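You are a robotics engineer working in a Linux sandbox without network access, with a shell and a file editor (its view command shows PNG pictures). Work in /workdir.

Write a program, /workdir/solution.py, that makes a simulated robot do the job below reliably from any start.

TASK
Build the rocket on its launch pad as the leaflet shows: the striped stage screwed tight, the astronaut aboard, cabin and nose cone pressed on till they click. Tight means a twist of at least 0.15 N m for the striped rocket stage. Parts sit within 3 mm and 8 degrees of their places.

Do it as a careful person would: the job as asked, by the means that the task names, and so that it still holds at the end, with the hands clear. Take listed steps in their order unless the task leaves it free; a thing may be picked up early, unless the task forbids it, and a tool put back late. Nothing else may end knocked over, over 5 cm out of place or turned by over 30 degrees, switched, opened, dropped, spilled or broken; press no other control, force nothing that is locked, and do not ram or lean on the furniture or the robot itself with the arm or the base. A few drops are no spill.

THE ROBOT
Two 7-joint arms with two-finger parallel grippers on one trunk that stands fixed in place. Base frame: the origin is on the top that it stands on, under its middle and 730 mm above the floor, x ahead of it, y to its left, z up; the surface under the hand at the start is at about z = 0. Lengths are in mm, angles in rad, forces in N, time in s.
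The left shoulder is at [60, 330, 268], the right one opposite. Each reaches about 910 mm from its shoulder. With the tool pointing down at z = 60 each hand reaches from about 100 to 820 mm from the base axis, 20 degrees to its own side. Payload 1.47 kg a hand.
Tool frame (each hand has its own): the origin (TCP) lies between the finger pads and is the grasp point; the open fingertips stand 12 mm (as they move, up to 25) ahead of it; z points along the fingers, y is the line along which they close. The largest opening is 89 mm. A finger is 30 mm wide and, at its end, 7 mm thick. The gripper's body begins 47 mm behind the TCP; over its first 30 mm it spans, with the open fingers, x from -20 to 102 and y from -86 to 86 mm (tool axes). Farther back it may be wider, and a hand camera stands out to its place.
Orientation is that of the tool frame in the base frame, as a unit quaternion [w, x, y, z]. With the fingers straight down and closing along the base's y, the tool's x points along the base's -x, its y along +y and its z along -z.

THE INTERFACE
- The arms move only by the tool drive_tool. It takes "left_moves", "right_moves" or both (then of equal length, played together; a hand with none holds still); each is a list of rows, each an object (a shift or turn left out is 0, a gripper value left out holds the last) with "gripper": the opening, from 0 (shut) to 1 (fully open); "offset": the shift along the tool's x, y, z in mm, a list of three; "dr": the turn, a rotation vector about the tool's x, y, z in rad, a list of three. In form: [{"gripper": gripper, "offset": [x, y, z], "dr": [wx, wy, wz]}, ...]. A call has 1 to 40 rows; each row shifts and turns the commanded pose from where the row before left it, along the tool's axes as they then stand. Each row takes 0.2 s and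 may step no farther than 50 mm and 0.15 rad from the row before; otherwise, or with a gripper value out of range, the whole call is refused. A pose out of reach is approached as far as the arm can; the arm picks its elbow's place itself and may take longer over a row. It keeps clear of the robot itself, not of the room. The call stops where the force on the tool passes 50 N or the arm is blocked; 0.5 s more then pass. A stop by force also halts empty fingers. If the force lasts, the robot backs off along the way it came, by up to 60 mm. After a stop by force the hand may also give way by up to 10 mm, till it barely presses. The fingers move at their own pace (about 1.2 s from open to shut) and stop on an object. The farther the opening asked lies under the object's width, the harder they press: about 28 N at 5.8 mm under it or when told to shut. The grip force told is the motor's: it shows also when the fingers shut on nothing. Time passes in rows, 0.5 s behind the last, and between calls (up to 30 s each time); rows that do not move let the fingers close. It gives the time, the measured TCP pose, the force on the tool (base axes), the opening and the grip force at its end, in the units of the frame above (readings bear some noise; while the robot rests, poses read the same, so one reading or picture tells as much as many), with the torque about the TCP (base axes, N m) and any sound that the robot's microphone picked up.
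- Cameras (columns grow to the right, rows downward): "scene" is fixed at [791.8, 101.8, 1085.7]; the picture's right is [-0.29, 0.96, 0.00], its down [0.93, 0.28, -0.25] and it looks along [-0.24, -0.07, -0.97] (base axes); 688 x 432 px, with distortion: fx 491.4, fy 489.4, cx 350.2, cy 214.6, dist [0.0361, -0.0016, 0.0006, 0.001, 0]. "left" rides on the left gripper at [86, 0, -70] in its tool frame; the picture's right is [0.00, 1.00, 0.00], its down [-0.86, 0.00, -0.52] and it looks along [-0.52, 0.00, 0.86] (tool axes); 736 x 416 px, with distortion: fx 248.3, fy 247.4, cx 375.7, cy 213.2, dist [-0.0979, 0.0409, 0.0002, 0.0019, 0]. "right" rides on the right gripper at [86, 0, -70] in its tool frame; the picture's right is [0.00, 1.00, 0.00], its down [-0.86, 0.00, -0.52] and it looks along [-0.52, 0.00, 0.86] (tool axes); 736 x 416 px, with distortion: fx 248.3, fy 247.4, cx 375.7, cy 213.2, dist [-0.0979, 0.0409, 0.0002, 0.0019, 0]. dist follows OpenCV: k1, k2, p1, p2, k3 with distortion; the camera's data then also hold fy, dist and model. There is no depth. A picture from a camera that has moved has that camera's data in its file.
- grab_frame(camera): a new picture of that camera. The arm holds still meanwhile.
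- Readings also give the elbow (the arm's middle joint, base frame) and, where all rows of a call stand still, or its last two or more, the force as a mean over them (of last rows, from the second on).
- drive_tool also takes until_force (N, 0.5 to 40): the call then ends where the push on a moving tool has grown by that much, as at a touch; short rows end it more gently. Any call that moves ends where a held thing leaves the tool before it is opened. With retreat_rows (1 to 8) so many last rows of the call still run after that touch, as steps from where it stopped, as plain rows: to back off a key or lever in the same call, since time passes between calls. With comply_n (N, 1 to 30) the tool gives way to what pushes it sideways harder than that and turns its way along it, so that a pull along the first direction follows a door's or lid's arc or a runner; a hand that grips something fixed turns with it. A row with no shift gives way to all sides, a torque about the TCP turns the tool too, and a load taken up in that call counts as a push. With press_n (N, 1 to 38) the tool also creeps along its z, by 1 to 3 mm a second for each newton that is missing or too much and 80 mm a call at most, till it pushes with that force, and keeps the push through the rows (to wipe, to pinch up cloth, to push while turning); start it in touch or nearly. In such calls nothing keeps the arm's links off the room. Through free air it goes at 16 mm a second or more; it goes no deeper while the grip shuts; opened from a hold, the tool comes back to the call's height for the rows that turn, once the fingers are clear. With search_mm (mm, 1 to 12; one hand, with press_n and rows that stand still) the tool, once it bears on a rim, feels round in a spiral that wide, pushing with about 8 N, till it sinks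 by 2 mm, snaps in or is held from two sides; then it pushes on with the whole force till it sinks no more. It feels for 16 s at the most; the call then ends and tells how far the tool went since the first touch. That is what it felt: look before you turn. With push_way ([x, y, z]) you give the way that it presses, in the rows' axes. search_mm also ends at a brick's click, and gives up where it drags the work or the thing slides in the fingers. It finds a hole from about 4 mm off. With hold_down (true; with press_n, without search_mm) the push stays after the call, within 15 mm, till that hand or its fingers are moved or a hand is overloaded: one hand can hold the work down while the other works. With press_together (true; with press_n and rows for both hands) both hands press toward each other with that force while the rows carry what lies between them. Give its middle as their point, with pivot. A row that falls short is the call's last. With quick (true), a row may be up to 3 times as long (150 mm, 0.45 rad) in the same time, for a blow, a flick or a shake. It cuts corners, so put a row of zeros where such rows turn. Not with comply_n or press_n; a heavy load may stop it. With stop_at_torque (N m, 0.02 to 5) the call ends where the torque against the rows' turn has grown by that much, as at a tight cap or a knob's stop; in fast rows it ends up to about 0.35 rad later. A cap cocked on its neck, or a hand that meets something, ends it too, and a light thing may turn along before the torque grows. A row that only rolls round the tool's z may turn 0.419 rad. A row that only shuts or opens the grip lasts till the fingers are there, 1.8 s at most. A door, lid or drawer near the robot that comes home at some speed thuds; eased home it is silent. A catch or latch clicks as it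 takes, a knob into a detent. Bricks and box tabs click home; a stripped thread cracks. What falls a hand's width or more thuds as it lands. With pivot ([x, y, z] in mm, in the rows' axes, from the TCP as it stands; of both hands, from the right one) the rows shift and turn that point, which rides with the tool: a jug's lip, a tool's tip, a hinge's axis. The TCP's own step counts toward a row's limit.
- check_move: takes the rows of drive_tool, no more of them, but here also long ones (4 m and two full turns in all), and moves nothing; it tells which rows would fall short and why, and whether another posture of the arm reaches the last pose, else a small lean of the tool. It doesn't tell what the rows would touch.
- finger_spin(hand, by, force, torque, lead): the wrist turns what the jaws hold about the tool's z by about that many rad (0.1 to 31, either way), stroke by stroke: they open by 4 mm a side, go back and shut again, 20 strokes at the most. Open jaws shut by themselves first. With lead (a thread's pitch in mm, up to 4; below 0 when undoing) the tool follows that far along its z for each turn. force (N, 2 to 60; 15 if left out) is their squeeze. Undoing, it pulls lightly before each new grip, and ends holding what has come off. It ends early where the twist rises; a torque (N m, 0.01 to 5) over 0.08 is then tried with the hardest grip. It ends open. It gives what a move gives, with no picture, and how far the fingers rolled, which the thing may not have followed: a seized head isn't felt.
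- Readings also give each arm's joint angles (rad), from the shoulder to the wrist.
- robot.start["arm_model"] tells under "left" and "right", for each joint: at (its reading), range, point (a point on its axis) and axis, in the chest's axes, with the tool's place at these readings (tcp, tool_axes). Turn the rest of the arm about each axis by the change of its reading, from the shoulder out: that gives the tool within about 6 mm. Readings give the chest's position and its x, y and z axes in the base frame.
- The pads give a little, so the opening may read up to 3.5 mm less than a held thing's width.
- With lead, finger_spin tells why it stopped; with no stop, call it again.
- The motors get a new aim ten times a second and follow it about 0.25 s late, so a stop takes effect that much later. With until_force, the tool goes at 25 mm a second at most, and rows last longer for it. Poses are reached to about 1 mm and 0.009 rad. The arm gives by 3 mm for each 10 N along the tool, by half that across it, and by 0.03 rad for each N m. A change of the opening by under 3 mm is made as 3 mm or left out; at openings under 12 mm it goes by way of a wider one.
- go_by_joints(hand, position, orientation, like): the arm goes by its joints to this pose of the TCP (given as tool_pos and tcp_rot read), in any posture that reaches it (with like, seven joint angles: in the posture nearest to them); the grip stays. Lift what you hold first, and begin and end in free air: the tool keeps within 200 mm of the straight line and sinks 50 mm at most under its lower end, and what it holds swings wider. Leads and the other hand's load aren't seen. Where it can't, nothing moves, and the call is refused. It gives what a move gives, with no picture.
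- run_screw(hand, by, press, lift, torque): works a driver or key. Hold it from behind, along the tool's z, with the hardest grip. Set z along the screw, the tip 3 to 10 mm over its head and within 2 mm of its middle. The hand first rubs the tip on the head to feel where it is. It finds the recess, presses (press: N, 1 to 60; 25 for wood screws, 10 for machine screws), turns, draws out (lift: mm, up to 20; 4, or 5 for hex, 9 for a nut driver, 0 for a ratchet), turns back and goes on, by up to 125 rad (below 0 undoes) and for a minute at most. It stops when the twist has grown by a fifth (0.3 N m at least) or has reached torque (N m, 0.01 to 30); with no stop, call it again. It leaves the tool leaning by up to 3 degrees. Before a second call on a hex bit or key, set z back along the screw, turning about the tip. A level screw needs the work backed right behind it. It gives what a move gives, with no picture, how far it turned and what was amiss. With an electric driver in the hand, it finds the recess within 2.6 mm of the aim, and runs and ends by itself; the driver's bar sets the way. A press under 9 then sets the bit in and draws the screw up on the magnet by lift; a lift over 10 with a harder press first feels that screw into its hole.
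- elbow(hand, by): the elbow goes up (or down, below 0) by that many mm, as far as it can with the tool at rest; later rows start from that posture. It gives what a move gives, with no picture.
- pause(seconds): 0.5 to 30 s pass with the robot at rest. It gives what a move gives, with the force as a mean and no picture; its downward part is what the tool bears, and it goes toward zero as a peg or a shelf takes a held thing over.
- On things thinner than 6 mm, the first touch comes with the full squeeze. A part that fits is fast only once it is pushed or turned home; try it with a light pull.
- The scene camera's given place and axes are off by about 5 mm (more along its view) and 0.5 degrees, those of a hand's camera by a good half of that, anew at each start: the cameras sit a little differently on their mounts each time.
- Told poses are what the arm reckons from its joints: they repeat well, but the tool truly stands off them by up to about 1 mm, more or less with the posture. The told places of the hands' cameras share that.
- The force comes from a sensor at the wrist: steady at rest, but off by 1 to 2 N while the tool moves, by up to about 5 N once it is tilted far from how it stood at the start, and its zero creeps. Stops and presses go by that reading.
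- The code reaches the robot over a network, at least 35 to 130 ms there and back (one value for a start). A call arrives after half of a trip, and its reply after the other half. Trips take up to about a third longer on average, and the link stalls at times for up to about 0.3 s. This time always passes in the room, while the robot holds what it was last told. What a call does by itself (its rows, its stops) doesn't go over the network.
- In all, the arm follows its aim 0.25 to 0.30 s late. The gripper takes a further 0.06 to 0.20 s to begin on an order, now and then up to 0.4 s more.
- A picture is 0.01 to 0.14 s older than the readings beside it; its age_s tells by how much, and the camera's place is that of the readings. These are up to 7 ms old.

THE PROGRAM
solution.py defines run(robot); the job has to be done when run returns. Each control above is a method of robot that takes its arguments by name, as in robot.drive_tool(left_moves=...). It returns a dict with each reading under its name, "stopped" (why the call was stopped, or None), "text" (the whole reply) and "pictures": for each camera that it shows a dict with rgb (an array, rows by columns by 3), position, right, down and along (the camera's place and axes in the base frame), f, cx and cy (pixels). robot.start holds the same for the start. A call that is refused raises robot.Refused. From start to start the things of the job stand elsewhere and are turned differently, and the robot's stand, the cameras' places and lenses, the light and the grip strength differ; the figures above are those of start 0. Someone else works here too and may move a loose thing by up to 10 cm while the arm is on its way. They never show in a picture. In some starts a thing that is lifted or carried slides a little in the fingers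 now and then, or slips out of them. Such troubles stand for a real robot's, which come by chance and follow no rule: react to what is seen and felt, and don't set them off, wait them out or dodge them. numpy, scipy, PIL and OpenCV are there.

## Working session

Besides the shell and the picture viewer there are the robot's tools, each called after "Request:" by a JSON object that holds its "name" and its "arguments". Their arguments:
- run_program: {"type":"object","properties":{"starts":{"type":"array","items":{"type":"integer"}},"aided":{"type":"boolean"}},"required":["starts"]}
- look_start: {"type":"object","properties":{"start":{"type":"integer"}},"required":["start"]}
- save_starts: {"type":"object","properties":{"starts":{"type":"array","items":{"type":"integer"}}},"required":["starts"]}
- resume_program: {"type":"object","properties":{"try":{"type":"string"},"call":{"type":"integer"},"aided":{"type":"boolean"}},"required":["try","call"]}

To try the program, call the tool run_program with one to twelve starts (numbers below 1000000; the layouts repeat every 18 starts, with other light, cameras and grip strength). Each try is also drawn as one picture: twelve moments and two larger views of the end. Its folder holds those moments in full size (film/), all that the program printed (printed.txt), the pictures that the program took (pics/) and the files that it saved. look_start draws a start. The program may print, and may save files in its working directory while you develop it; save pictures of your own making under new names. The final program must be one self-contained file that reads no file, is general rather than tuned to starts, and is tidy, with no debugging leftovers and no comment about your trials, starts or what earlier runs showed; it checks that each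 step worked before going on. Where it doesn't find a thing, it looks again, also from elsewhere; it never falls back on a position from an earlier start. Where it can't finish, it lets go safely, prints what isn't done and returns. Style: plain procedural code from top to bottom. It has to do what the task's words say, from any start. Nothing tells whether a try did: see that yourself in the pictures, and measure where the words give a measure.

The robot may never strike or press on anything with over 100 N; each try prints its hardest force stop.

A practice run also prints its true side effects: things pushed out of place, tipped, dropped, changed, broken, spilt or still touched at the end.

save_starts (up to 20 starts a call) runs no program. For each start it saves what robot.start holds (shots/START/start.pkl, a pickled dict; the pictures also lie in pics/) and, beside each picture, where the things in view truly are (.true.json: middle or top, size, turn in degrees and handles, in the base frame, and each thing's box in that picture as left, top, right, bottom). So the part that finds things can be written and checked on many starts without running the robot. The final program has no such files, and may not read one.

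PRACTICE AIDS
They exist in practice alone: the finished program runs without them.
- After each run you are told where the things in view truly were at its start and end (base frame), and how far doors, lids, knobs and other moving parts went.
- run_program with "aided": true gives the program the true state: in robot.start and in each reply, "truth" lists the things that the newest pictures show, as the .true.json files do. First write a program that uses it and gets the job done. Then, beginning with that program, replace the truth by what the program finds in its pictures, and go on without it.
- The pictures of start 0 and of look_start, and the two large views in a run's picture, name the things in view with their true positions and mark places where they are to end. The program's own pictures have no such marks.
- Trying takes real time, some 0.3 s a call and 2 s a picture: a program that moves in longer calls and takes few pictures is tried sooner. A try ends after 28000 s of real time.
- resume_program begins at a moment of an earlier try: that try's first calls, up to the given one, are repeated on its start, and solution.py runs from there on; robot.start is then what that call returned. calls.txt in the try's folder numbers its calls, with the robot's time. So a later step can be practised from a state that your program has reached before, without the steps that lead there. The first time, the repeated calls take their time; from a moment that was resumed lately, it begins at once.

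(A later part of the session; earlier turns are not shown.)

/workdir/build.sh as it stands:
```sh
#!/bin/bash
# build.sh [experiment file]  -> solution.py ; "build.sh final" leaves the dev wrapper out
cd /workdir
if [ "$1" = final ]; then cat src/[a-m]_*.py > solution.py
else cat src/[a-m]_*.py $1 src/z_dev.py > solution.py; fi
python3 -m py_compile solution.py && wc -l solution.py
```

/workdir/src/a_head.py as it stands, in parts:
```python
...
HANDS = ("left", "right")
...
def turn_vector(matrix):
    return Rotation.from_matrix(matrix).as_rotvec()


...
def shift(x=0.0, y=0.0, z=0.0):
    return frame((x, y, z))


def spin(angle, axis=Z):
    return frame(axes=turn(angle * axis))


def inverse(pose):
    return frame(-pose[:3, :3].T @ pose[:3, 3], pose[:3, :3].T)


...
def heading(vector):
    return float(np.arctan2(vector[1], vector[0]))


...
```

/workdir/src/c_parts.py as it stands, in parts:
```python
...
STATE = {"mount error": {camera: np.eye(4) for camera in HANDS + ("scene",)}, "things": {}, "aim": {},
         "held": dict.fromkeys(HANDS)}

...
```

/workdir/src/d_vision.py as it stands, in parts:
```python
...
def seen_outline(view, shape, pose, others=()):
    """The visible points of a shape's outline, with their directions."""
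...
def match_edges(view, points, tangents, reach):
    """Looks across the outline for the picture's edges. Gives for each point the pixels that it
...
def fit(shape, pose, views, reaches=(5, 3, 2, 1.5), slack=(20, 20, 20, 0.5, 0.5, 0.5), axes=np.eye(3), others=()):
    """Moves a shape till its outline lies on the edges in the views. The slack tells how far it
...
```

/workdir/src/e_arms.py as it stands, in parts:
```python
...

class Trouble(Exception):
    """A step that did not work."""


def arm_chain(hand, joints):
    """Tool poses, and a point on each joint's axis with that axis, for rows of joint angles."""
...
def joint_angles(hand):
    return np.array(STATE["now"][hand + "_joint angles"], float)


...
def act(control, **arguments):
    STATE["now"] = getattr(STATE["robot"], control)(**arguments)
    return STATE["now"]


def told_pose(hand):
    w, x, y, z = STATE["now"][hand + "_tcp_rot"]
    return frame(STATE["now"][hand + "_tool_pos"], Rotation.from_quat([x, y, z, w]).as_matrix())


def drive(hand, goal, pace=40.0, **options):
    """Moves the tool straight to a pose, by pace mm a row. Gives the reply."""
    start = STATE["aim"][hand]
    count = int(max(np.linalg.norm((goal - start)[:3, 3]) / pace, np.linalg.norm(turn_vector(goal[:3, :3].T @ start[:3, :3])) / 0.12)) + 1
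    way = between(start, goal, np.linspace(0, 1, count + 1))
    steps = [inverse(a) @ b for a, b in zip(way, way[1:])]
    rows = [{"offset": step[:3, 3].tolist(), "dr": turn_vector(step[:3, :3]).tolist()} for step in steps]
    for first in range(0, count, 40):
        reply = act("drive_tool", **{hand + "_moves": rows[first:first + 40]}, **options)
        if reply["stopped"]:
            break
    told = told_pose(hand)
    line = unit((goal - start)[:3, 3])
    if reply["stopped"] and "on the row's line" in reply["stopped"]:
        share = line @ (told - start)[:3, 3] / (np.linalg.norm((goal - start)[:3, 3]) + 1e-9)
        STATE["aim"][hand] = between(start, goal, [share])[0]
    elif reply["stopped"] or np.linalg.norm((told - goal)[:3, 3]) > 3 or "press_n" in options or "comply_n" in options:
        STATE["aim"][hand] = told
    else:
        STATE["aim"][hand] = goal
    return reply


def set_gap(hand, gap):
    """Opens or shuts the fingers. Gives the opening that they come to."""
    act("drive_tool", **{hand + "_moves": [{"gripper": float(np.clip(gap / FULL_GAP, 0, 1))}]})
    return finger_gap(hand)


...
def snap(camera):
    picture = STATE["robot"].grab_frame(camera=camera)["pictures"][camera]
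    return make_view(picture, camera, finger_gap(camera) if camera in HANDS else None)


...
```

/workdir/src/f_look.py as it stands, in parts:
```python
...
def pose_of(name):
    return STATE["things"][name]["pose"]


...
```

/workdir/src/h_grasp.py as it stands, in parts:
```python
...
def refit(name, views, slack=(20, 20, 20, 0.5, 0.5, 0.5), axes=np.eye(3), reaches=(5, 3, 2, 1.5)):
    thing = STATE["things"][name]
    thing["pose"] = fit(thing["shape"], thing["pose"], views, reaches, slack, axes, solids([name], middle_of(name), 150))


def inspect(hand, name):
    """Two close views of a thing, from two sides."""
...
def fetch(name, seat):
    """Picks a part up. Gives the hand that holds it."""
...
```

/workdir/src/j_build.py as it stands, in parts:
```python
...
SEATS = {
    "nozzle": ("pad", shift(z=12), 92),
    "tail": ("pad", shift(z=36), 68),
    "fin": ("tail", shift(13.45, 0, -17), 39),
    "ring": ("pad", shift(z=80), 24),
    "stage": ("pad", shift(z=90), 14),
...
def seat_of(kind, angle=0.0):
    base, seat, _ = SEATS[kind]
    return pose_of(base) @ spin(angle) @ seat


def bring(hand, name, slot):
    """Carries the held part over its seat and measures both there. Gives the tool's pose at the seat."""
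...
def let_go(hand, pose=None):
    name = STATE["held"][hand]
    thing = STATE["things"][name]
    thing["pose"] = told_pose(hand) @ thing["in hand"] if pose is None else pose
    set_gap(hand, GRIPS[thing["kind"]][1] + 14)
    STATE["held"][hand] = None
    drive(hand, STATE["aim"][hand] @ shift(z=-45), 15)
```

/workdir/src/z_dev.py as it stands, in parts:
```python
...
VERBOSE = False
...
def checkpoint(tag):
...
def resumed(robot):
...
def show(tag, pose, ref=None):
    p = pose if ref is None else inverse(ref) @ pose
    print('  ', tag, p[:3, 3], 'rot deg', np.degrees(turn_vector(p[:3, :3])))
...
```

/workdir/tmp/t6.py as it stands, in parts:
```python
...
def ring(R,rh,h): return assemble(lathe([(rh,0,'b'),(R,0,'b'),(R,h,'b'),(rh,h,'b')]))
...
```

Request:
{"name": "resume_program", "arguments": {"try": "009_start0", "call": 254, "aided": true}}

```text
start 0: the program ran to its end; ended at 476 s after 11 calls; force stops 0; side effects: rocket tank is still touched; picture: runs/010_start0/film.png
truly, at the start (base frame, mm): launch pad middle [457.0, 16.0, 52.0], turned 115.0 degrees; rocket nozzle middle [441.0, -149.0, 12.0], turned -55.0 degrees; slotted tail section middle [431.0, -313.0, 34.0], turned -164.0 degrees; locking ring middle [534.0, -254.0, 17.0], turned 102.0 degrees; rocket fin middle [587.0, 275.0, 43.0], turned 85.0 degrees; rocket fin middle [537.0, 279.0, 43.0], turned 85.0 degrees; rocket fin middle [488.0, 283.0, 43.0], turned 85.0 degrees; rocket fin middle [438.0, 287.0, 43.0], turned 85.0 degrees; astronaut figure middle [451.0, 170.0, 23.0], turned -25.0 degrees; striped rocket stage middle [647.0, -34.0, 29.0], turned 164.0 degrees; rocket cabin middle [592.0, 122.0, 20.0], turned 91.0 degrees; nose cone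 middle [398.0, 404.0, 31.0], turned -147.0 degrees; toy rocket leaflet middle [174.0, 6.0, 133.0], turned 89.0 degrees; hull board middle [491.0, -296.0, 6.0], turned 88.0 degrees; fin board middle [527.0, 341.0, 17.0], turned 85.0 degrees
truly, at the end (base frame, mm): launch pad middle [459.0, 47.0, 52.0], turned -41.0 degrees; rocket nozzle middle [459.0, 47.0, 24.0], turned 138.0 degrees; slotted tail section middle [458.0, 47.0, 58.0], turned 49.0 degrees; locking ring middle [458.0, 46.0, 85.0], turned -45.0 degrees; rocket fin middle [482.0, 74.0, 49.0], turned 49.0 degrees; rocket fin middle [431.0, 70.0, 49.0], turned 139.0 degrees; rocket fin middle [485.0, 23.0, 49.0], turned -41.0 degrees; astronaut figure middle [451.0, 170.0, 23.0], turned -25.0 degrees; striped rocket stage middle [459.0, 47.0, 118.0], turned 16.0 degrees; rocket cabin middle [592.0, 122.0, 20.0], turned 91.0 degrees; nose cone middle [396.0, 404.0, 31.0], turned -148.0 degrees; toy rocket leaflet middle [174.0, 6.0, 133.0], turned 89.0 degrees; fin board middle [525.0, 341.0, 17.0], turned 85.0 degrees; hull board middle [491.0, -296.0, 6.0], turned 88.0 degrees; green test lead middle [381.0, 590.0, 3.0]; green lead plug middle [281.0, 552.0, 7.0], turned 90.0 degrees
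   stage z 94.41 [('launch p', [457.0, 16.0, 53.0], 116.0), ('striped ', [457.0, 16.0, 124.0], -176.0)] T [0.16, 0.0, -0.01]
   . 352.9 finger_spin right {'by': 6.28, 'force': 15, 'torque': 0.25, 'lead': 1.25} [457.2, 16.9, 143.2] F [0.3, -0.8, 0.1] gap 70.8 fingers rolled: 6.283 | strokes: 4
time_s: 352.9
left_tool_pos: [399.9, 429.8, 380.0]
left_tcp_rot: [0.0, 0.989, 0.149, -0.001]
left_wrist_force: [0.4, 0.2, 0.1]
left_mean force: [0.22, 0.19, 0.2]
left_wrist_torque: [-0.02, 0.04, 0.0]
left_finger_gap: 18.0
left_gripper_force: 0.1
left_joint angles: [-0.248, -0.4, -0.028, 1.997, -0.012, 1.546, 0.024]
left_elbow: [-4.2, 315.0, 558.0]
right_tool_pos: [457.2, 16.9, 143.2]
right_tcp_rot: [0.001, 0.939, 0.343, -0.011]
right_wrist_force: [0.3, -0.8, 0.1]
right_mean force: [0.39, -0.83, 0.12]
right_wrist_torque: [0.14, 0.05, 0.0]
right_finger_gap: 70.8
right_gripper_force: 0.1
right_joint angles: [0.574, 0.298, 0.155, 1.913, -0.049, 0.956, 0.051]
right_elbow: [169.1, -249.1, 533.0]
chest position: [-0.0, -0.0, 268.0]
chest axes: [[1.0, 0.0, 0.0], [0.0, 1.0, 0.0], [0.0, 0.0, 1.0]]
fingers rolled: 6.283
strokes: 4
   stage z 93.84 [('launch p', [456.0, 16.0, 52.0], 115.0), ('striped ', [456.0, 16.0, 122.0], -178.0)] T [0.14, 0.05, 0.0]
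   . 383.3 finger_spin right {'by': 6.28, 'force': 15, 'torque': 0.25, 'lead': 1.25} [454.8, 19.1, 144.3] F [0.2, -0.9, -0.1] gap 70.8 fingers rolled: 6.283 | strokes: 4
   stage z 93.94 [('launch p', [453.0, 17.0, 52.0], 112.0), ('striped ', [453.0, 17.0, 121.0], -180.0)] T [0.14, 0.04, 0.0]
   . 413.3 finger_spin right {'by': 6.28, 'force': 15, 'torque': 0.25, 'lead': 1.25} [451.6, 22.8, 148.6] F [0.3, -0.8, 0.0] gap 70.8 fingers rolled: 6.283 | strokes: 4
   stage z 93.75 [('launch p', [450.0, 19.0, 52.0], 108.0), ('striped ', [450.0, 19.0, 120.0], 174.0)] T [0.12, 0.04, 0.0]
   . 443.9 finger_spin right {'by': 6.28, 'force': 15, 'torque': 0.25, 'lead': 1.25} [450.6, 22.9, 156.0] F [0.1, -1.0, -0.1] gap 70.8 fingers rolled: 6.283 | strokes: 4
   stage z 93.52 [('launch p', [448.0, 19.0, 52.0], 102.0), ('striped ', [448.0, 19.0, 118.0], 174.0)] T [0.16, 0.02, 0.0]
   . 476.3 finger_spin right {'by': 6.28, 'force': 15, 'torque': 0.25, 'lead': 1.25} [451.0, 33.9, 164.7] F [-0.6, 0.0, 0.3] gap 33.6 fingers rolled: 2.793 | strokes: 2 | stopped: the grip shut on nothing
   stage z 92.94 [('launch p', [459.0, 47.0, 52.0], -41.0), ('striped ', [459.0, 47.0, 118.0], 16.0)] T [0.16, 0.02, 0.02]
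real 278 cpu 0 pictures 6
```

```bash
cd /workdir
cat > src/x4.py <<'E'

def measure(hand):
    v = snap(hand); t = STATE['things']['stage']
    print('   ', [(x['name'][:8], x['centre'], x['yaw']) for x in STATE['truth'] if x['name'][:3] in ('str', 'lau')], 'T', STATE['now'][hand + '_wrist_torque'], 'q', joint_angles(hand))

def roll(hand, angle, step, **o):
    n = int(abs(angle) / step) + 1
    for first in range(0, n, 40):
        r = act('drive_tool', **{hand + '_moves': [{'dr': [0, 0, angle / n]}] * min(40, n - first)}, **o)
        print('      T', r[hand + '_wrist_torque'])
        if r['stopped']: break
    return r

def run(robot):
    global VERBOSE
    at = resumed(robot); VERBOSE = True
    hand = STATE['hand']
    measure(hand)
    sign = np.sign(np.dot(STATE['arms'][hand]['axis'][6], STATE['arms'][hand]['tool_axes'][2]))
    for k in range(7):
        r = roll(hand, 2.6 - sign * joint_angles(hand)[6], 0.1, press_n=12, stop_at_torque=0.08)
        measure(hand)
        if r['stopped']: break
        set_gap(hand, 62)
        roll(hand, -2.6 - sign * joint_angles(hand)[6], 0.4)
        set_gap(hand, 0)
    for k in range(8):
        r = roll(hand, 0.04, 0.011, press_n=15)
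        if abs(r[hand + '_wrist_torque'][2]) > 0.3: break
    measure(hand)
    print(r['text'])
    set_gap(hand, 62)
    measure(hand)
E
./build.sh src/x4.py
```

```text
987 solution.py
```

Request:
{"name": "resume_program", "arguments": {"try": "009_start0", "call": 254, "aided": true}}

```text
start 0: the program ran to its end; ended at 409 s after 37 calls; force stops 0; side effects: none; picture: runs/011_start0/film.png
truly, at the start (base frame, mm): launch pad middle [457.0, 16.0, 52.0], turned 115.0 degrees; rocket nozzle middle [441.0, -149.0, 12.0], turned -55.0 degrees; slotted tail section middle [431.0, -313.0, 34.0], turned -164.0 degrees; locking ring middle [534.0, -254.0, 17.0], turned 102.0 degrees; rocket fin middle [587.0, 275.0, 43.0], turned 85.0 degrees; rocket fin middle [537.0, 279.0, 43.0], turned 85.0 degrees; rocket fin middle [488.0, 283.0, 43.0], turned 85.0 degrees; rocket fin middle [438.0, 287.0, 43.0], turned 85.0 degrees; astronaut figure middle [451.0, 170.0, 23.0], turned -25.0 degrees; striped rocket stage middle [647.0, -34.0, 29.0], turned 164.0 degrees; rocket cabin middle [592.0, 122.0, 20.0], turned 91.0 degrees; nose cone middle [398.0, 404.0, 31.0], turned -147.0 degrees; toy rocket leaflet middle [174.0, 6.0, 133.0], turned 89.0 degrees; hull board middle [491.0, -296.0, 6.0], turned 88.0 degrees; fin board middle [527.0, 341.0, 17.0], turned 85.0 degrees
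truly, at the end (base frame, mm): launch pad middle [458.0, 18.0, 52.0], turned 115.0 degrees; rocket nozzle middle [457.0, 18.0, 24.0], turned -68.0 degrees; slotted tail section middle [458.0, 18.0, 58.0], turned -158.0 degrees; locking ring middle [459.0, 18.0, 85.0], turned 88.0 degrees; rocket fin middle [425.0, 5.0, 49.0], turned -158.0 degrees; rocket fin middle [471.0, -16.0, 49.0], turned -68.0 degrees; rocket fin middle [491.0, 31.0, 49.0], turned 22.0 degrees; rocket fin middle [444.0, 51.0, 49.0], turned 112.0 degrees; astronaut figure middle [451.0, 170.0, 23.0], turned -25.0 degrees; striped rocket stage middle [458.0, 18.0, 120.0], turned -126.0 degrees; rocket cabin middle [592.0, 122.0, 20.0], turned 91.0 degrees; nose cone middle [396.0, 404.0, 31.0], turned -148.0 degrees; toy rocket leaflet middle [174.0, 6.0, 133.0], turned 89.0 degrees; fin board middle [525.0, 341.0, 17.0], turned 85.0 degrees; hull board middle [491.0, -296.0, 6.0], turned 88.0 degrees; green test lead middle [381.0, 590.0, 3.0]
49.6 stopped in row 4 (right hand): the torque grew by the amount asked; the commanded pose is now the measured one
      T [0.1, 0.03, 0.0]
    [('launch p', [458.0, 17.0, 52.0], 115.0), ('striped ', [458.0, 17.0, 120.0], -111.0)] T [0.1, 0.03, 0.0] q [ 0.22  0.4   0.55  1.95 -0.27  0.88 -2.19]
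   . 396.9 drive_tool right {'press_n': 15} [458.4, 18.6, 109.3] F [-6.1, -7.7, 16.0] gap 49.6 
      T [0.05, 0.22, 0.1]
   . 398.3 drive_tool right {'press_n': 15} [458.5, 18.5, 109.2] F [-5.4, -7.4, 14.2] gap 49.6 
      T [0.09, 0.2, 0.14]
   . 399.8 drive_tool right {'press_n': 15} [458.5, 18.5, 109.2] F [-6.5, -8.0, 16.0] gap 49.6 
      T [0.05, 0.2, 0.11]
   . 401.2 drive_tool right {'press_n': 15} [458.6, 18.5, 109.1] F [-6.5, -7.7, 16.1] gap 49.6 
      T [0.05, 0.2, 0.14]
   . 402.6 drive_tool right {'press_n': 15} [458.5, 18.4, 109.2] F [-4.6, -6.6, 15.1] gap 49.6 
      T [0.03, 0.23, 0.13]
   . 404.1 drive_tool right {'press_n': 15} [458.5, 18.3, 109.1] F [-4.2, -6.6, 15.1] gap 49.6 
      T [0.02, 0.23, 0.11]
   . 405.5 drive_tool right {'press_n': 15} [458.6, 18.3, 109.1] F [-4.6, -7.0, 14.8] gap 49.6 
      T [0.11, 0.09, 0.14]
   . 407.0 drive_tool right {'press_n': 15} [458.4, 18.4, 109.0] F [-4.5, -6.5, 15.0] gap 49.6 
      T [0.03, 0.21, 0.13]
    [('launch p', [458.0, 18.0, 52.0], 115.0), ('striped ', [458.0, 18.0, 120.0], -126.0)] T [0.03, 0.21, 0.13] q [ 0.27  0.39  0.5   1.95 -0.25  0.87 -1.9 ]
time_s: 407.0
left_tool_pos: [399.8, 429.8, 380.1]
left_tcp_rot: [0.0, 0.989, 0.149, -0.001]
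left_wrist_force: [0.3, 0.4, 0.1]
left_wrist_torque: [-0.04, 0.03, 0.0]
left_finger_gap: 18.0
left_gripper_force: 0.0
left_joint angles: [-0.248, -0.4, -0.028, 1.997, -0.012, 1.546, 0.024]
left_elbow: [-4.2, 315.0, 558.0]
right_tool_pos: [458.4, 18.4, 109.0]
right_tcp_rot: [0.002, 0.175, 0.985, -0.006]
right_wrist_force: [-4.5, -6.5, 15.0]
right_wrist_torque: [0.03, 0.21, 0.13]
right_finger_gap: 49.6
right_gripper_force: 26.1
right_joint angles: [0.265, 0.386, 0.496, 1.951, -0.251, 0.871, -1.895]
right_elbow: [200.9, -265.8, 521.9]
right joints allow a turn about the tool's z of: [5.236, -1.571]
chest position: [-0.1, -0.0, 268.0]
chest axes: [[1.0, 0.0, 0.0002], [0.0, 1.0, 0.0], [-0.0002, 0.0, 1.0]]
   . 408.8 drive_tool right  [458.2, 18.4, 109.0] F [0.2, -1.0, 0.1] gap 61.6 
    [('launch p', [458.0, 18.0, 52.0], 115.0), ('striped ', [458.0, 18.0, 120.0], -126.0)] T [0.16, 0.04, 0.0] q [ 0.27  0.39  0.5   1.95 -0.25  0.87 -1.9 ]
real 234 cpu 0 pictures 8
```

```bash
cd /workdir; head -48 runs/011_start0/printed.txt | cut -c1-250
```

```text
    [('launch p', [457.0, 16.0, 53.0], 116.0), ('striped ', [457.0, 16.0, 124.0], -176.0)] T [0.16, 0.0, -0.01] q [ 0.69  0.29  0.03  1.93 -0.01  0.94  0.02]
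   . 329.1 drive_tool right {'press_n': 12, 'stop_at_torque': 0.08} [459.1, 16.0, 141.6] F [-2.7, -6.1, 12.7] gap 48.0 
      T [0.03, -0.01, 0.03]
    [('launch p', [459.0, 16.0, 52.0], 117.0), ('striped ', [459.0, 16.0, 123.0], 36.0)] T [0.03, -0.01, 0.03] q [ 0.96  0.3  -0.27  1.93  0.1   0.93  2.53]
   . 330.9 drive_tool right  [459.0, 16.0, 141.6] F [0.2, -0.9, 0.1] gap 61.6 
   . 334.1 drive_tool right  [457.4, 16.3, 134.0] F [0.6, -0.9, 0.2] gap 61.6 
      T [0.13, 0.06, 0.0]
   . 336.1 drive_tool right  [457.5, 15.9, 134.4] F [0.4, -3.3, 0.7] gap 47.6 
   . 344.8 drive_tool right {'press_n': 12, 'stop_at_torque': 0.08} [459.1, 15.9, 133.5] F [-2.7, -7.6, 13.1] gap 47.6 
      T [0.3, 0.09, 0.04]
   . 347.6 drive_tool right {'press_n': 12, 'stop_at_torque': 0.08} [458.5, 16.2, 133.7] F [-3.6, -7.4, 12.8] gap 47.6 
      T [0.03, -0.06, 0.03]
    [('launch p', [458.0, 17.0, 53.0], 115.0), ('striped ', [459.0, 17.0, 122.0], 108.0)] T [0.03, -0.06, 0.03] q [ 0.92  0.31 -0.22  1.94  0.09  0.92  2.42]
   . 349.8 drive_tool right  [458.1, 16.0, 133.5] F [0.3, -0.9, 0.0] gap 62.0 
   . 353.1 drive_tool right  [456.3, 17.0, 126.7] F [0.1, -0.7, 0.1] gap 62.0 
      T [0.12, 0.02, 0.0]
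   . 355.0 drive_tool right  [456.6, 17.0, 126.9] F [0.2, -0.6, 0.4] gap 47.2 
   . 365.1 drive_tool right {'press_n': 12, 'stop_at_torque': 0.08} [458.4, 16.7, 126.1] F [-3.9, -5.9, 13.0] gap 47.2 
      T [0.3, 0.04, 0.01]
   . 367.9 drive_tool right {'press_n': 12, 'stop_at_torque': 0.08} [458.3, 16.9, 126.2] F [-4.7, -5.6, 13.7] gap 47.2 
      T [0.0, -0.07, 0.03]
    [('launch p', [458.0, 17.0, 53.0], 115.0), ('striped ', [459.0, 18.0, 121.0], -179.0)] T [0.0, -0.07, 0.03] q [ 0.91  0.32 -0.2   1.95  0.08  0.89  2.41]
   . 369.7 drive_tool right  [457.9, 16.7, 126.0] F [0.1, -0.7, 0.2] gap 62.4 
   . 372.9 drive_tool right  [456.7, 16.3, 118.3] F [0.2, -0.8, -0.1] gap 62.4 
      T [0.13, 0.03, 0.0]
   . 374.9 drive_tool right  [456.6, 17.4, 118.4] F [0.0, 1.7, -0.1] gap 47.6 
   . 384.4 drive_tool right {'press_n': 12, 'stop_at_torque': 0.08} [458.4, 16.5, 117.6] F [-4.1, -4.0, 12.8] gap 47.6 
      T [0.33, -0.05, 0.04]
   . 387.0 drive_tool right {'press_n': 12, 'stop_at_torque': 0.08} [457.9, 16.7, 117.3] F [-4.9, -5.3, 12.2] gap 47.6 
      T [0.03, -0.13, 0.03]
    [('launch p', [458.0, 17.0, 52.0], 115.0), ('striped ', [458.0, 18.0, 120.0], -106.0)] T [0.03, -0.13, 0.03] q [ 0.9   0.33 -0.2   1.96  0.08  0.87  2.39]
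   . 388.8 drive_tool right  [457.6, 16.5, 117.1] F [0.2, -0.8, 0.0] gap 61.6 
   . 392.1 drive_tool right  [456.9, 16.6, 109.9] F [0.1, -0.9, 0.1] gap 62.0 
      T [0.15, 0.02, 0.0]
   . 394.1 drive_tool right  [456.9, 16.6, 109.9] F [0.1, -0.8, 0.2] gap 50.0 
   . 395.3 drive_tool right {'press_n': 12, 'stop_at_torque': 0.08} [458.1, 18.2, 109.4] F [-0.1, -1.1, 0.6] gap 49.6 stopped in row 4 (right hand): the torque grew by the amount asked; the commanded pose is now the measured one
      T [0.1, 0.03, 0.0]
    [('launch p', [458.0, 17.0, 52.0], 115.0), ('striped ', [458.0, 17.0, 120.0], -111.0)] T [0.1, 0.03, 0.0] q [ 0.22  0.4   0.55  1.95 -0.27  0.88 -2.19]
   . 396.9 drive_tool right {'press_n': 15} [458.4, 18.6, 109.3] F [-6.1, -7.7, 16.0] gap 49.6 
      T [0.05, 0.22, 0.1]
   . 398.3 drive_tool right {'press_n': 15} [458.5, 18.5, 109.2] F [-5.4, -7.4, 14.2] gap 49.6 
      T [0.09, 0.2, 0.14]
   . 399.8 drive_tool right {'press_n': 15} [458.5, 18.5, 109.2] F [-6.5, -8.0, 16.0] gap 49.6 
      T [0.05, 0.2, 0.11]
   . 401.2 drive_tool right {'press_n': 15} [458.6, 18.5, 109.1] F [-6.5, -7.7, 16.1] gap 49.6 
      T [0.05, 0.2, 0.14]
   . 402.6 drive_tool right {'press_n': 15} [458.5, 18.4, 109.2] F [-4.6, -6.6, 15.1] gap 49.6 
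      T [0.03, 0.23, 0.13]
```

View /workdir/runs/011_start0/film.png

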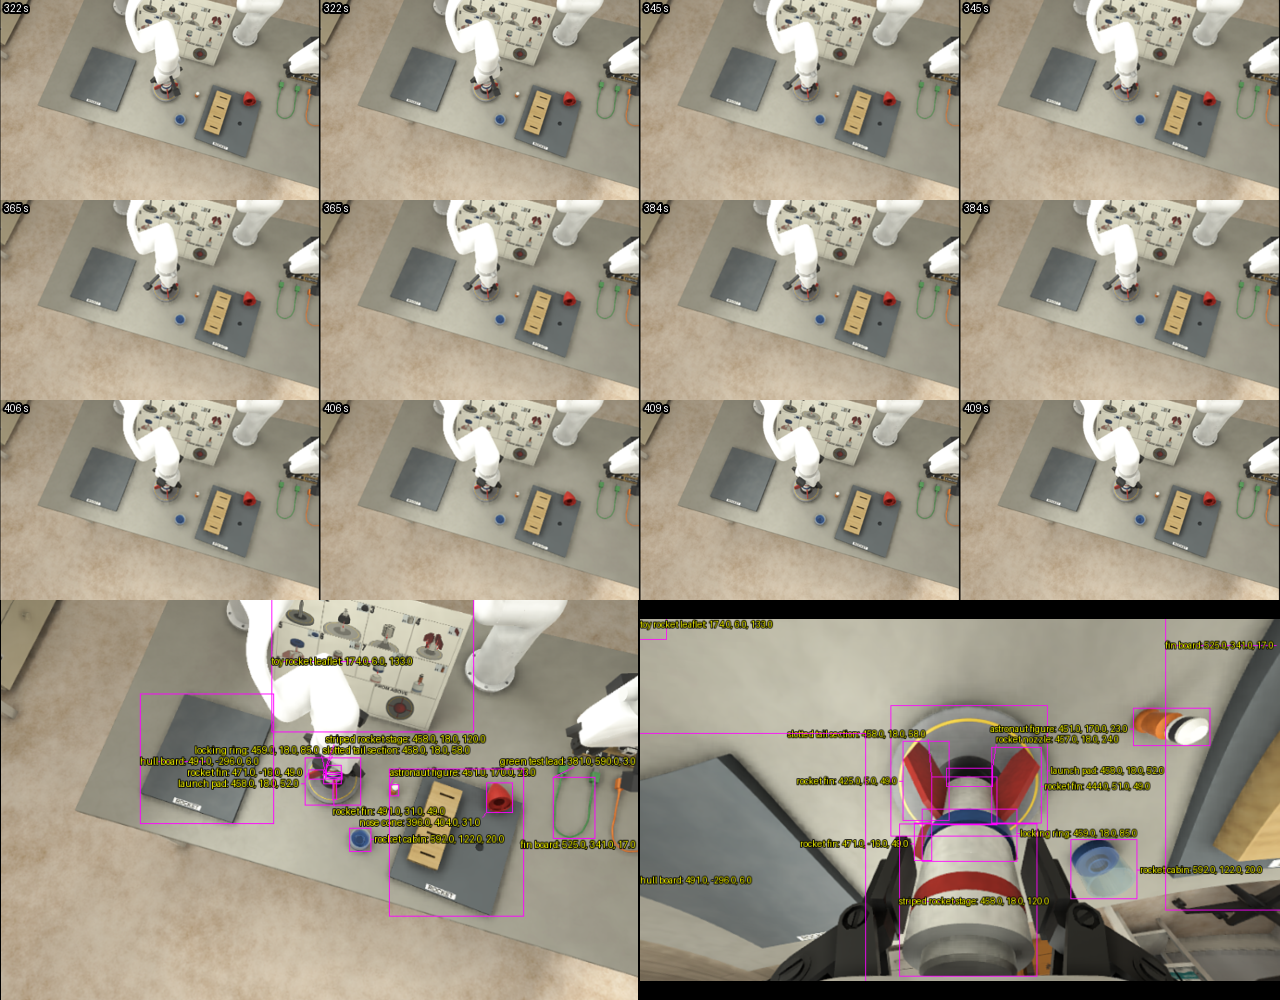

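```bash
cd /workdir
python3 - <<'E'
s=open('/workdir/src/e_arms.py').read()
s=s.replace('''def drive(hand, goal, pace=40.0, **options):
    """Moves the tool straight to a pose, by pace mm a row. Gives the reply."""''','''def drive(hand, goal, pace=40.0, twist=0.12, **options):
    """Moves the tool straight to a pose, by pace mm and twist rad a row at most. Gives the reply."""''')
s=s.replace('''    count = int(max(np.linalg.norm((goal - start)[:3, 3]) / pace, np.linalg.norm(turn_vector(goal[:3, :3].T @ start[:3, :3])) / 0.12)) + 1''','''    count = int(max(np.linalg.norm((goal - start)[:3, 3]) / pace, np.linalg.norm(turn_vector(goal[:3, :3].T @ start[:3, :3])) / twist)) + 1''')
s=s.replace('''    elif reply["stopped"] or np.linalg.norm((told - goal)[:3, 3]) > 3 or "press_n" in options or "comply_n" in options:''','''    elif reply["stopped"] or "press_n" in options:''')
s=s.replace('''def set_gap(''','''def felt(hand):
    """The force and the torque on the tool, beyond what it bore when it last hung free."""
    return np.r_[STATE["now"][hand + "_wrist_force"], STATE["now"][hand + "_wrist_torque"]] - STATE["tare"][hand]


def tare(hand):
    STATE["tare"][hand] = STATE["tare"][hand] + felt(hand)


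def bear_down(hand, force, rounds=3):
    """Shifts the commanded pose till the tool pushes straight down with a force. The arm's joints
    give under it, which would otherwise push the work sideways."""
    for _ in range(rounds):
        excess = felt(hand)[:3] - force * Z
        if np.linalg.norm(excess) < 1.5:
            break
        (tool,), (points,), (axes,) = arm_chain(hand, joint_angles(hand)[None])
        levers = np.cross(axes, tool[:3, 3] - points)
        give = levers.T @ (levers / JOINT_STIFFNESS[:, None]) + tool[:3, :3] * TOOL_GIVE @ tool[:3, :3].T
        drive(hand, shift(*give @ excess) @ STATE["aim"][hand], 2)


def set_gap(''')
s=s.replace('''class Trouble(''','''JOINT_STIFFNESS = np.array([1.5, 1.5, 1.0, 1.0, 1.0, 0.8, 0.8]) * 1e6
TOOL_GIVE = np.array([0.12, 0.12, 0.25])


class Trouble(''')
open('/workdir/src/e_arms.py','w').write(s)
s=open('/workdir/src/c_parts.py').read()
s=s.replace('''         "held": dict.fromkeys(HANDS)}''','''         "held": dict.fromkeys(HANDS), "tare": dict.fromkeys(HANDS, np.zeros(6))}''')
open('/workdir/src/c_parts.py','w').write(s)
E
cat > src/x4.py <<'E'

def measure(hand):
    v = snap(hand); t = STATE['things']['stage']
    print('   ', [(x['name'][:8], x['centre'], x['yaw']) for x in STATE['truth'] if x['name'][:3] in ('str', 'lau')], 'T', STATE['now'][hand + '_wrist_torque'], 'aim', STATE['aim'][hand][:3, 3])

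def roll_of(hand):
    return joint_angles(hand)[6] * np.sign(np.dot(STATE['arms'][hand]['axis'][6], STATE['arms'][hand]['tool_axes'][2]))

def roll(hand, angle, twist, lead=0, **o):
    for part in range(2):
        r = drive(hand, STATE['aim'][hand] @ spin(angle / 2) @ shift(z=lead * angle / 4 / np.pi), twist=twist, **o)
        if r['stopped']: break
    return r

def run(robot):
    global VERBOSE
    at = resumed(robot); VERBOSE = True
    hand = STATE['hand']; STATE['tare'][hand] = np.array([.3, -.8, 0, .14, .04, 0])
    measure(hand)
    for k in range(8):
        bear_down(hand, 10)
        r = roll(hand, 2.6 - roll_of(hand), 0.1, 1.25, stop_at_torque=0.08)
        measure(hand)
        if r['stopped']: break
        bear_down(hand, 0, 1)
        set_gap(hand, 62)
        roll(hand, -2.6 - roll_of(hand), 0.4)
        set_gap(hand, 0)
    bear_down(hand, 15)
    for k in range(20):
        r = drive(hand, STATE['aim'][hand] @ spin(0.02), twist=0.011)
        print('      T', felt(hand), 'yaw', np.degrees(heading(told_pose(hand)[:3, 0])))
        if abs(felt(hand)[5]) > 0.3: break
    measure(hand)
    set_gap(hand, 62)
    measure(hand)
    drive(hand, shift(z=60) @ STATE['aim'][hand]); STATE['held'][hand] = None
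    STATE['things']['stage']['pose'] = seat_of('stage')
    checkpoint('screwed')
E
./build.sh src/x4.py
```

```text
1019 solution.py
```

Request:
{"name": "resume_program", "arguments": {"try": "009_start0", "call": 254, "aided": true}}

```text
start 0: the program ran to its end; ended at 472 s after 79 calls; force stops 0; side effects: none; picture: runs/012_start0/film.png
truly, at the start (base frame, mm): launch pad middle [457.0, 16.0, 52.0], turned 115.0 degrees; rocket nozzle middle [441.0, -149.0, 12.0], turned -55.0 degrees; slotted tail section middle [431.0, -313.0, 34.0], turned -164.0 degrees; locking ring middle [534.0, -254.0, 17.0], turned 102.0 degrees; rocket fin middle [587.0, 275.0, 43.0], turned 85.0 degrees; rocket fin middle [537.0, 279.0, 43.0], turned 85.0 degrees; rocket fin middle [488.0, 283.0, 43.0], turned 85.0 degrees; rocket fin middle [438.0, 287.0, 43.0], turned 85.0 degrees; astronaut figure middle [451.0, 170.0, 23.0], turned -25.0 degrees; striped rocket stage middle [647.0, -34.0, 29.0], turned 164.0 degrees; rocket cabin middle [592.0, 122.0, 20.0], turned 91.0 degrees; nose cone middle [398.0, 404.0, 31.0], turned -147.0 degrees; toy rocket leaflet middle [174.0, 6.0, 133.0], turned 89.0 degrees; hull board middle [491.0, -296.0, 6.0], turned 88.0 degrees; fin board middle [527.0, 341.0, 17.0], turned 85.0 degrees
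truly, at the end (base frame, mm): launch pad middle [452.0, 14.0, 52.0], turned 109.0 degrees; rocket nozzle middle [452.0, 14.0, 24.0], turned -73.0 degrees; slotted tail section middle [452.0, 14.0, 58.0], turned -161.0 degrees; locking ring middle [452.0, 14.0, 85.0], turned 104.0 degrees; rocket fin middle [418.0, 3.0, 49.0], turned -161.0 degrees; rocket fin middle [464.0, -20.0, 49.0], turned -71.0 degrees; rocket fin middle [486.0, 26.0, 49.0], turned 19.0 degrees; rocket fin middle [441.0, 48.0, 49.0], turned 109.0 degrees; astronaut figure middle [451.0, 170.0, 23.0], turned -25.0 degrees; striped rocket stage middle [452.0, 14.0, 118.0], turned 165.0 degrees; rocket cabin middle [592.0, 122.0, 20.0], turned 91.0 degrees; nose cone middle [396.0, 404.0, 31.0], turned -148.0 degrees; toy rocket leaflet middle [174.0, 6.0, 133.0], turned 89.0 degrees; hull board middle [491.0, -296.0, 6.0], turned 88.0 degrees; fin board middle [525.0, 341.0, 17.0], turned 85.0 degrees; green test lead middle [381.0, 590.0, 3.0]
[453.0, 14.6, 131.7] F [0.2, -0.9, 14.3] gap 47.6 
      T [-0.1  -0.1  14.3  -0.22  0.07  0.1 ] yaw 42.92098845227082
   . 456.9 drive_tool right  [453.0, 14.6, 131.7] F [0.2, -1.1, 14.2] gap 47.6 
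      T [-0.1  -0.3  14.2  -0.19  0.06  0.11] yaw 42.08959038380894
   . 458.0 drive_tool right  [453.0, 14.6, 131.7] F [0.2, -1.4, 14.4] gap 47.6 
      T [-0.1  -0.6  14.4  -0.18  0.07  0.15] yaw 40.85533408371508
   . 459.0 drive_tool right  [453.0, 14.6, 131.7] F [0.4, -1.4, 14.2] gap 47.6 
      T [ 0.1  -0.6  14.2  -0.22  0.08  0.17] yaw 39.98370172407946
   . 460.0 drive_tool right  [453.0, 14.5, 131.7] F [-0.3, -2.0, 14.1] gap 47.6 
      T [-0.6  -1.2  14.1  -0.07 -0.12  0.17] yaw 38.53471601933363
   . 461.1 drive_tool right  [453.0, 14.5, 131.7] F [0.1, -1.9, 13.9] gap 47.6 
      T [-0.2  -1.1  13.9  -0.14 -0.19  0.1 ] yaw 37.44828032215101
   . 462.1 drive_tool right  [453.0, 14.5, 131.7] F [-0.4, -1.9, 14.2] gap 47.6 
      T [-0.7  -1.1  14.2  -0.14 -0.18  0.23] yaw 36.46990919848612
   . 463.2 drive_tool right  [453.1, 14.5, 131.7] F [-0.3, -2.1, 14.4] gap 47.6 
      T [-0.6  -1.3  14.4  -0.09 -0.14  0.25] yaw 35.164694513025694
   . 464.2 drive_tool right  [453.1, 14.5, 131.7] F [-0.3, -2.1, 14.5] gap 47.6 
      T [-0.6  -1.3  14.5  -0.06 -0.08  0.24] yaw 34.44003737044396
   . 465.2 drive_tool right  [453.1, 14.5, 131.7] F [-0.5, -2.0, 14.3] gap 47.6 
      T [-0.8  -1.2  14.3  -0.05 -0.11  0.27] yaw 33.243258180183574
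   . 466.3 drive_tool right  [453.1, 14.5, 131.7] F [-0.2, -1.7, 14.2] gap 47.6 
      T [-0.5  -0.9  14.2  -0.08 -0.09  0.23] yaw 32.15679292897808
   . 467.3 drive_tool right  [453.1, 14.4, 131.7] F [-0.3, -1.6, 14.2] gap 47.6 
      T [-0.6  -0.8  14.2  -0.15 -0.18  0.26] yaw 30.850366778909223
   . 468.4 drive_tool right  [453.1, 14.4, 131.7] F [-0.8, -1.7, 14.3] gap 47.6 
      T [-1.1  -0.9  14.3  -0.16 -0.27  0.41] yaw 29.794782142195917
    [('launch p', [452.0, 14.0, 52.0], 109.0), ('striped ', [452.0, 14.0, 118.0], 165.0)] T [-0.02, -0.23, 0.41] aim [449.83  12.74 121.51]
   . 469.9 drive_tool right  [453.1, 14.3, 131.5] F [0.0, -1.1, 0.3] gap 61.6 
    [('launch p', [452.0, 14.0, 52.0], 109.0), ('striped ', [452.0, 14.0, 118.0], 165.0)] T [0.16, 0.0, 0.01] aim [449.83  12.74 121.51]
   . 471.1 drive_tool right  [449.6, 12.7, 181.3] F [0.0, -1.1, -0.1] gap 61.6 
   . 472.2 pause right {'seconds': 0.5} [449.7, 12.6, 181.3] F [0.2, -0.9, 0.0] gap 61.6 
== checkpoint screwed time 472.2 call 79
real 380 cpu 1 pictures 9
```

```bash
cd /workdir; cat runs/012_start0/printed.txt | cut -c1-200 | sed 's/drive_tool right//' | head -70
```

```text
    [('launch p', [457.0, 16.0, 53.0], 116.0), ('striped ', [457.0, 16.0, 124.0], -176.0)] T [0.16, 0.0, -0.01] aim [456.89  16.82 142.2 ]
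   . 324.7   [457.0, 15.7, 142.2] F [0.9, -1.5, 6.8] gap 48.0 
   . 325.8   [457.0, 15.7, 142.2] F [-0.7, -2.7, 10.3] gap 48.0 
   . 326.6   [457.0, 15.7, 142.2] F [0.7, -0.4, 10.9] gap 48.0 
   . 331.0  {'stop_at_torque': 0.08} [457.0, 15.9, 141.9] F [0.6, -0.7, 10.4] gap 48.0 
   . 334.3  {'stop_at_torque': 0.08} [457.2, 16.0, 141.7] F [0.7, 1.0, 8.4] gap 48.0 
    [('launch p', [457.0, 16.0, 52.0], 116.0), ('striped ', [457.0, 16.0, 123.0], 36.0)] T [0.29, -0.15, 0.03] aim [455.03  12.57 133.51]
   . 335.6   [457.2, 16.1, 141.7] F [0.7, 0.1, 2.6] gap 48.0 
   . 336.6   [456.7, 15.0, 139.7] F [0.3, -0.8, -0.1] gap 61.6 
   . 338.7   [457.1, 15.4, 139.9] F [0.2, -1.1, 0.0] gap 61.6 
   . 340.7   [456.0, 15.6, 139.2] F [0.1, -1.0, 0.0] gap 61.6 
   . 342.7   [456.8, 15.7, 139.4] F [-0.1, 1.6, 0.1] gap 47.6 
   . 344.0   [456.6, 16.0, 139.3] F [0.8, 0.0, 7.7] gap 47.6 
   . 344.8   [456.6, 16.0, 139.3] F [2.1, 0.5, 8.6] gap 47.6 
   . 345.7   [456.6, 16.0, 139.3] F [-0.2, -0.7, 9.5] gap 47.6 
   . 351.6  {'stop_at_torque': 0.08} [457.5, 16.1, 138.8] F [1.8, -0.2, 7.7] gap 47.6 
   . 357.4  {'stop_at_torque': 0.08} [456.8, 15.5, 138.3] F [-1.1, -1.0, 6.8] gap 47.6 
    [('launch p', [457.0, 16.0, 52.0], 116.0), ('striped ', [457.0, 16.0, 122.0], 107.0)] T [0.11, -0.37, 0.03] aim [454.49  14.7  130.93]
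   . 358.6   [456.8, 15.5, 138.3] F [2.4, -0.8, 2.5] gap 47.6 
   . 359.8   [455.3, 15.9, 136.5] F [0.2, -0.8, 0.2] gap 61.6 
   . 361.9   [454.8, 16.2, 136.3] F [0.2, -0.7, -0.1] gap 61.6 
   . 364.0   [454.4, 16.4, 136.3] F [0.0, -0.8, 0.0] gap 61.6 
   . 366.0   [455.4, 15.9, 137.2] F [0.1, -0.8, 0.0] gap 47.6 
   . 367.5   [455.4, 15.9, 137.2] F [0.0, -2.3, 9.3] gap 47.6 
   . 368.3   [455.4, 15.9, 137.2] F [-0.6, -1.2, 10.5] gap 47.6 
   . 376.1  {'stop_at_torque': 0.08} [457.6, 15.7, 136.5] F [5.4, 0.8, 5.7] gap 47.6 
   . 382.0  {'stop_at_torque': 0.08} [454.0, 14.0, 136.5] F [-3.3, -4.9, 10.1] gap 47.6 
    [('launch p', [454.0, 15.0, 53.0], 111.0), ('striped ', [455.0, 16.0, 121.0], 178.0)] T [0.03, -0.13, 0.03] aim [453.18  13.5  127.17]
   . 383.3   [454.3, 14.1, 136.6] F [-1.1, -2.8, 3.6] gap 47.6 
   . 385.0   [453.9, 14.1, 136.4] F [0.2, -0.9, 0.0] gap 61.6 
   . 387.0   [453.5, 14.1, 134.9] F [0.2, -0.8, 0.0] gap 61.6 
   . 389.1   [454.6, 14.0, 134.6] F [0.2, -0.6, 0.2] gap 61.6 
   . 391.1   [454.5, 15.1, 135.6] F [-0.1, 1.8, 1.6] gap 47.6 
   . 392.3   [454.3, 15.6, 135.5] F [0.9, 1.4, 7.6] gap 47.6 
   . 393.4   [454.2, 15.6, 135.5] F [2.3, 0.3, 8.8] gap 47.6 
   . 394.2   [454.2, 15.6, 135.4] F [0.0, -1.1, 9.8] gap 47.6 
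   . 402.9  {'stop_at_torque': 0.08} [452.6, 15.0, 134.6] F [-5.4, -4.4, 11.7] gap 47.6 
   . 408.7  {'stop_at_torque': 0.08} [453.4, 16.2, 134.2] F [-0.4, 1.1, 6.7] gap 47.6 
    [('launch p', [453.0, 15.0, 52.0], 111.0), ('striped ', [453.0, 15.0, 120.0], -111.0)] T [0.04, -0.34, 0.03] aim [452.    14.25 125.18]
   . 410.1   [453.8, 16.4, 134.4] F [1.1, -1.9, 2.2] gap 47.6 
   . 411.3   [452.7, 17.1, 133.1] F [0.4, -0.8, -0.1] gap 62.4 
   . 413.4   [453.3, 16.3, 133.3] F [0.1, -1.0, 0.1] gap 62.4 
   . 415.4   [452.0, 17.1, 133.4] F [0.1, -0.8, 0.0] gap 62.4 
   . 417.4   [453.1, 15.8, 133.5] F [0.0, -3.4, 0.8] gap 47.2 
   . 418.8   [453.2, 15.6, 133.5] F [0.2, -1.8, 9.0] gap 47.2 
   . 425.1  {'stop_at_torque': 0.08} [453.9, 15.6, 132.9] F [2.6, -0.4, 5.7] gap 47.2 
   . 432.5  {'stop_at_torque': 0.08} [452.9, 15.2, 132.4] F [-0.8, -1.9, 6.6] gap 47.2 
    [('launch p', [453.0, 15.0, 52.0], 111.0), ('striped ', [453.0, 15.0, 119.0], -38.0)] T [0.12, -0.35, 0.02] aim [451.22  13.68 122.55]
   . 433.6   [453.1, 15.3, 132.5] F [1.5, -1.2, 1.6] gap 47.2 
   . 434.9   [451.9, 14.9, 131.2] F [0.3, -1.0, 0.0] gap 62.4 
   . 436.9   [451.5, 14.5, 131.0] F [0.2, -0.8, 0.1] gap 62.4 
   . 439.0   [451.8, 14.5, 131.6] F [0.2, -0.9, -0.1] gap 62.4 
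   . 441.0   [451.9, 15.6, 132.0] F [-0.8, 1.5, 2.2] gap 47.6 
   . 442.2   [451.9, 15.7, 132.0] F [0.4, -0.5, 8.5] gap 47.6 
   . 443.1   [451.9, 15.7, 132.0] F [-0.4, -1.3, 10.1] gap 47.6 
   . 449.9  {'stop_at_torque': 0.08} [453.1, 14.8, 131.7] F [0.2, 1.1, 0.4] gap 47.6 stopped in row 26 (right hand): the torque grew by the amount asked; the commanded pose is now the 
    [('launch p', [452.0, 14.0, 52.0], 109.0), ('striped ', [452.0, 14.0, 118.0], -178.0)] T [0.17, 0.03, -0.1] aim [453.1  14.8 131.7]
   . 451.7   [453.1, 14.8, 131.7] F [0.1, -1.7, 12.2] gap 47.6 
   . 452.7   [453.0, 14.7, 131.7] F [0.3, -0.7, 14.5] gap 47.6 
   . 453.8   [453.0, 14.7, 131.7] F [0.3, -0.8, 14.5] gap 47.6 
      T [ 0.    0.   14.5  -0.22  0.06  0.1 ] yaw 45.28286710798139
   . 454.8   [453.0, 14.7, 131.7] F [0.2, -0.9, 14.4] gap 47.6 
      T [-0.1  -0.1  14.4  -0.21  0.06  0.12] yaw 44.30351187755079
   . 455.9   [453.0, 14.6, 131.7] F [0.2, -0.9, 14.3] gap 47.6 
      T [-0.1  -0.1  14.3  -0.22  0.07  0.1 ] yaw 42.92098845227082
   . 456.9   [453.0, 14.6, 131.7] F [0.2, -1.1, 14.2] gap 47.6 
      T [-0.1  -0.3  14.2  -0.19  0.06  0.11] yaw 42.08959038380894
   . 458.0   [453.0, 14.6, 131.7] F [0.2, -1.4, 14.4] gap 47.6 
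      T [-0.1  -0.6  14.4  -0.18  0.07  0.15] yaw 40.85533408371508
   . 459.0   [453.0, 14.6, 131.7] F [0.4, -1.4, 14.2] gap 47.6 
```

```bash
cd /workdir
cat > src/x5.py <<'E'

def track_rocket(views, reaches=(10, 6, 4, 2.5, 1.5)):
    before = pose_of('pad')
    refit('pad', views, (10, 10, 0.15, 0.001, 0.001, 0.1), reaches=reaches)
    for name, thing in STATE['things'].items():
        if thing.get('mounted'): thing['pose'] = pose_of('pad') @ inverse(before) @ thing['pose']
    show('pad moved', pose_of('pad'), before)

def put(name):
    global VERBOSE
    thing = STATE['things'][name]; kind = thing['kind']
    hand = fetch(name, seat_of(kind))
    goal = bring(hand, name, 0)
    VERBOSE = True
    tare(hand)
    drive(hand, shift(z=SEATS[kind][2] + 3) @ goal, 6)
    r = drive(hand, shift(z=-1.5) @ goal, 4, until_force=5)
    show('left over', shift(*(told_pose(hand) - goal)[:3, 3]))
    snap(hand)
    if kind != 'astronaut':
        for f in (8, 14, 20, 26, 32, 38):
            bear_down(hand, f, 2)
            show('left over', shift(*(told_pose(hand) - goal)[:3, 3]))
            if (told_pose(hand) - goal)[2, 3] < 0.7 and f > 15: break
        snap(hand)
        bear_down(hand, 0, 2)
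    VERBOSE = False
    seat = goal @ thing['in hand']
    let_go(hand, seat); thing['mounted'] = True
    views = [snap(hand)] + inspect(hand, name)
    show('seated ' + name, thing['pose'], seat)

def run(robot):
    at = resumed(robot)
    if at == 'screwed':
        for n in ('nozzle', 'tail', 'ring', 'stage', 'fin 1', 'fin 2', 'fin 3', 'fin 4'): STATE['things'][n]['mounted'] = True
        d = shift(452 - 457, 14 - 16) @ pose_of('pad') @ spin(np.radians(-6)) @ inverse(pose_of('pad'))
        for n, t in STATE['things'].items():
            if t.get('mounted') or n == 'pad': t['pose'] = d @ t['pose']
        track_rocket([snap('right')])
    for name in ('cabin', 'astronaut', 'nose'):
        if STATE['things'][name].get('mounted'): continue
        print('=====', name)
        if name == 'nose':
            views = inspect('left', 'nose'); t = STATE['things']['nose']; c = np.array([396., 404, 31]); best = []
            for a in np.arange(12) * np.pi / 6:
                p = fit(t['shape'], shift(*c) @ spin(a) @ spin(np.radians(115), Y) @ shift(z=-34.6), views, (10, 6, 4, 2.5, 1.5))
                m = [match_edges(v, *seen_outline(v, t['shape'], p), 1.5)[2] for v in views]
                best.append((np.concatenate(m).mean(), p))
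            print([round(b[0], 2) for b in best]); t['pose'] = max(best, key=lambda b: b[0])[1]
        put(name)
        checkpoint(name)
E
./build.sh src/x5.py
```

```text
1032 solution.py
```

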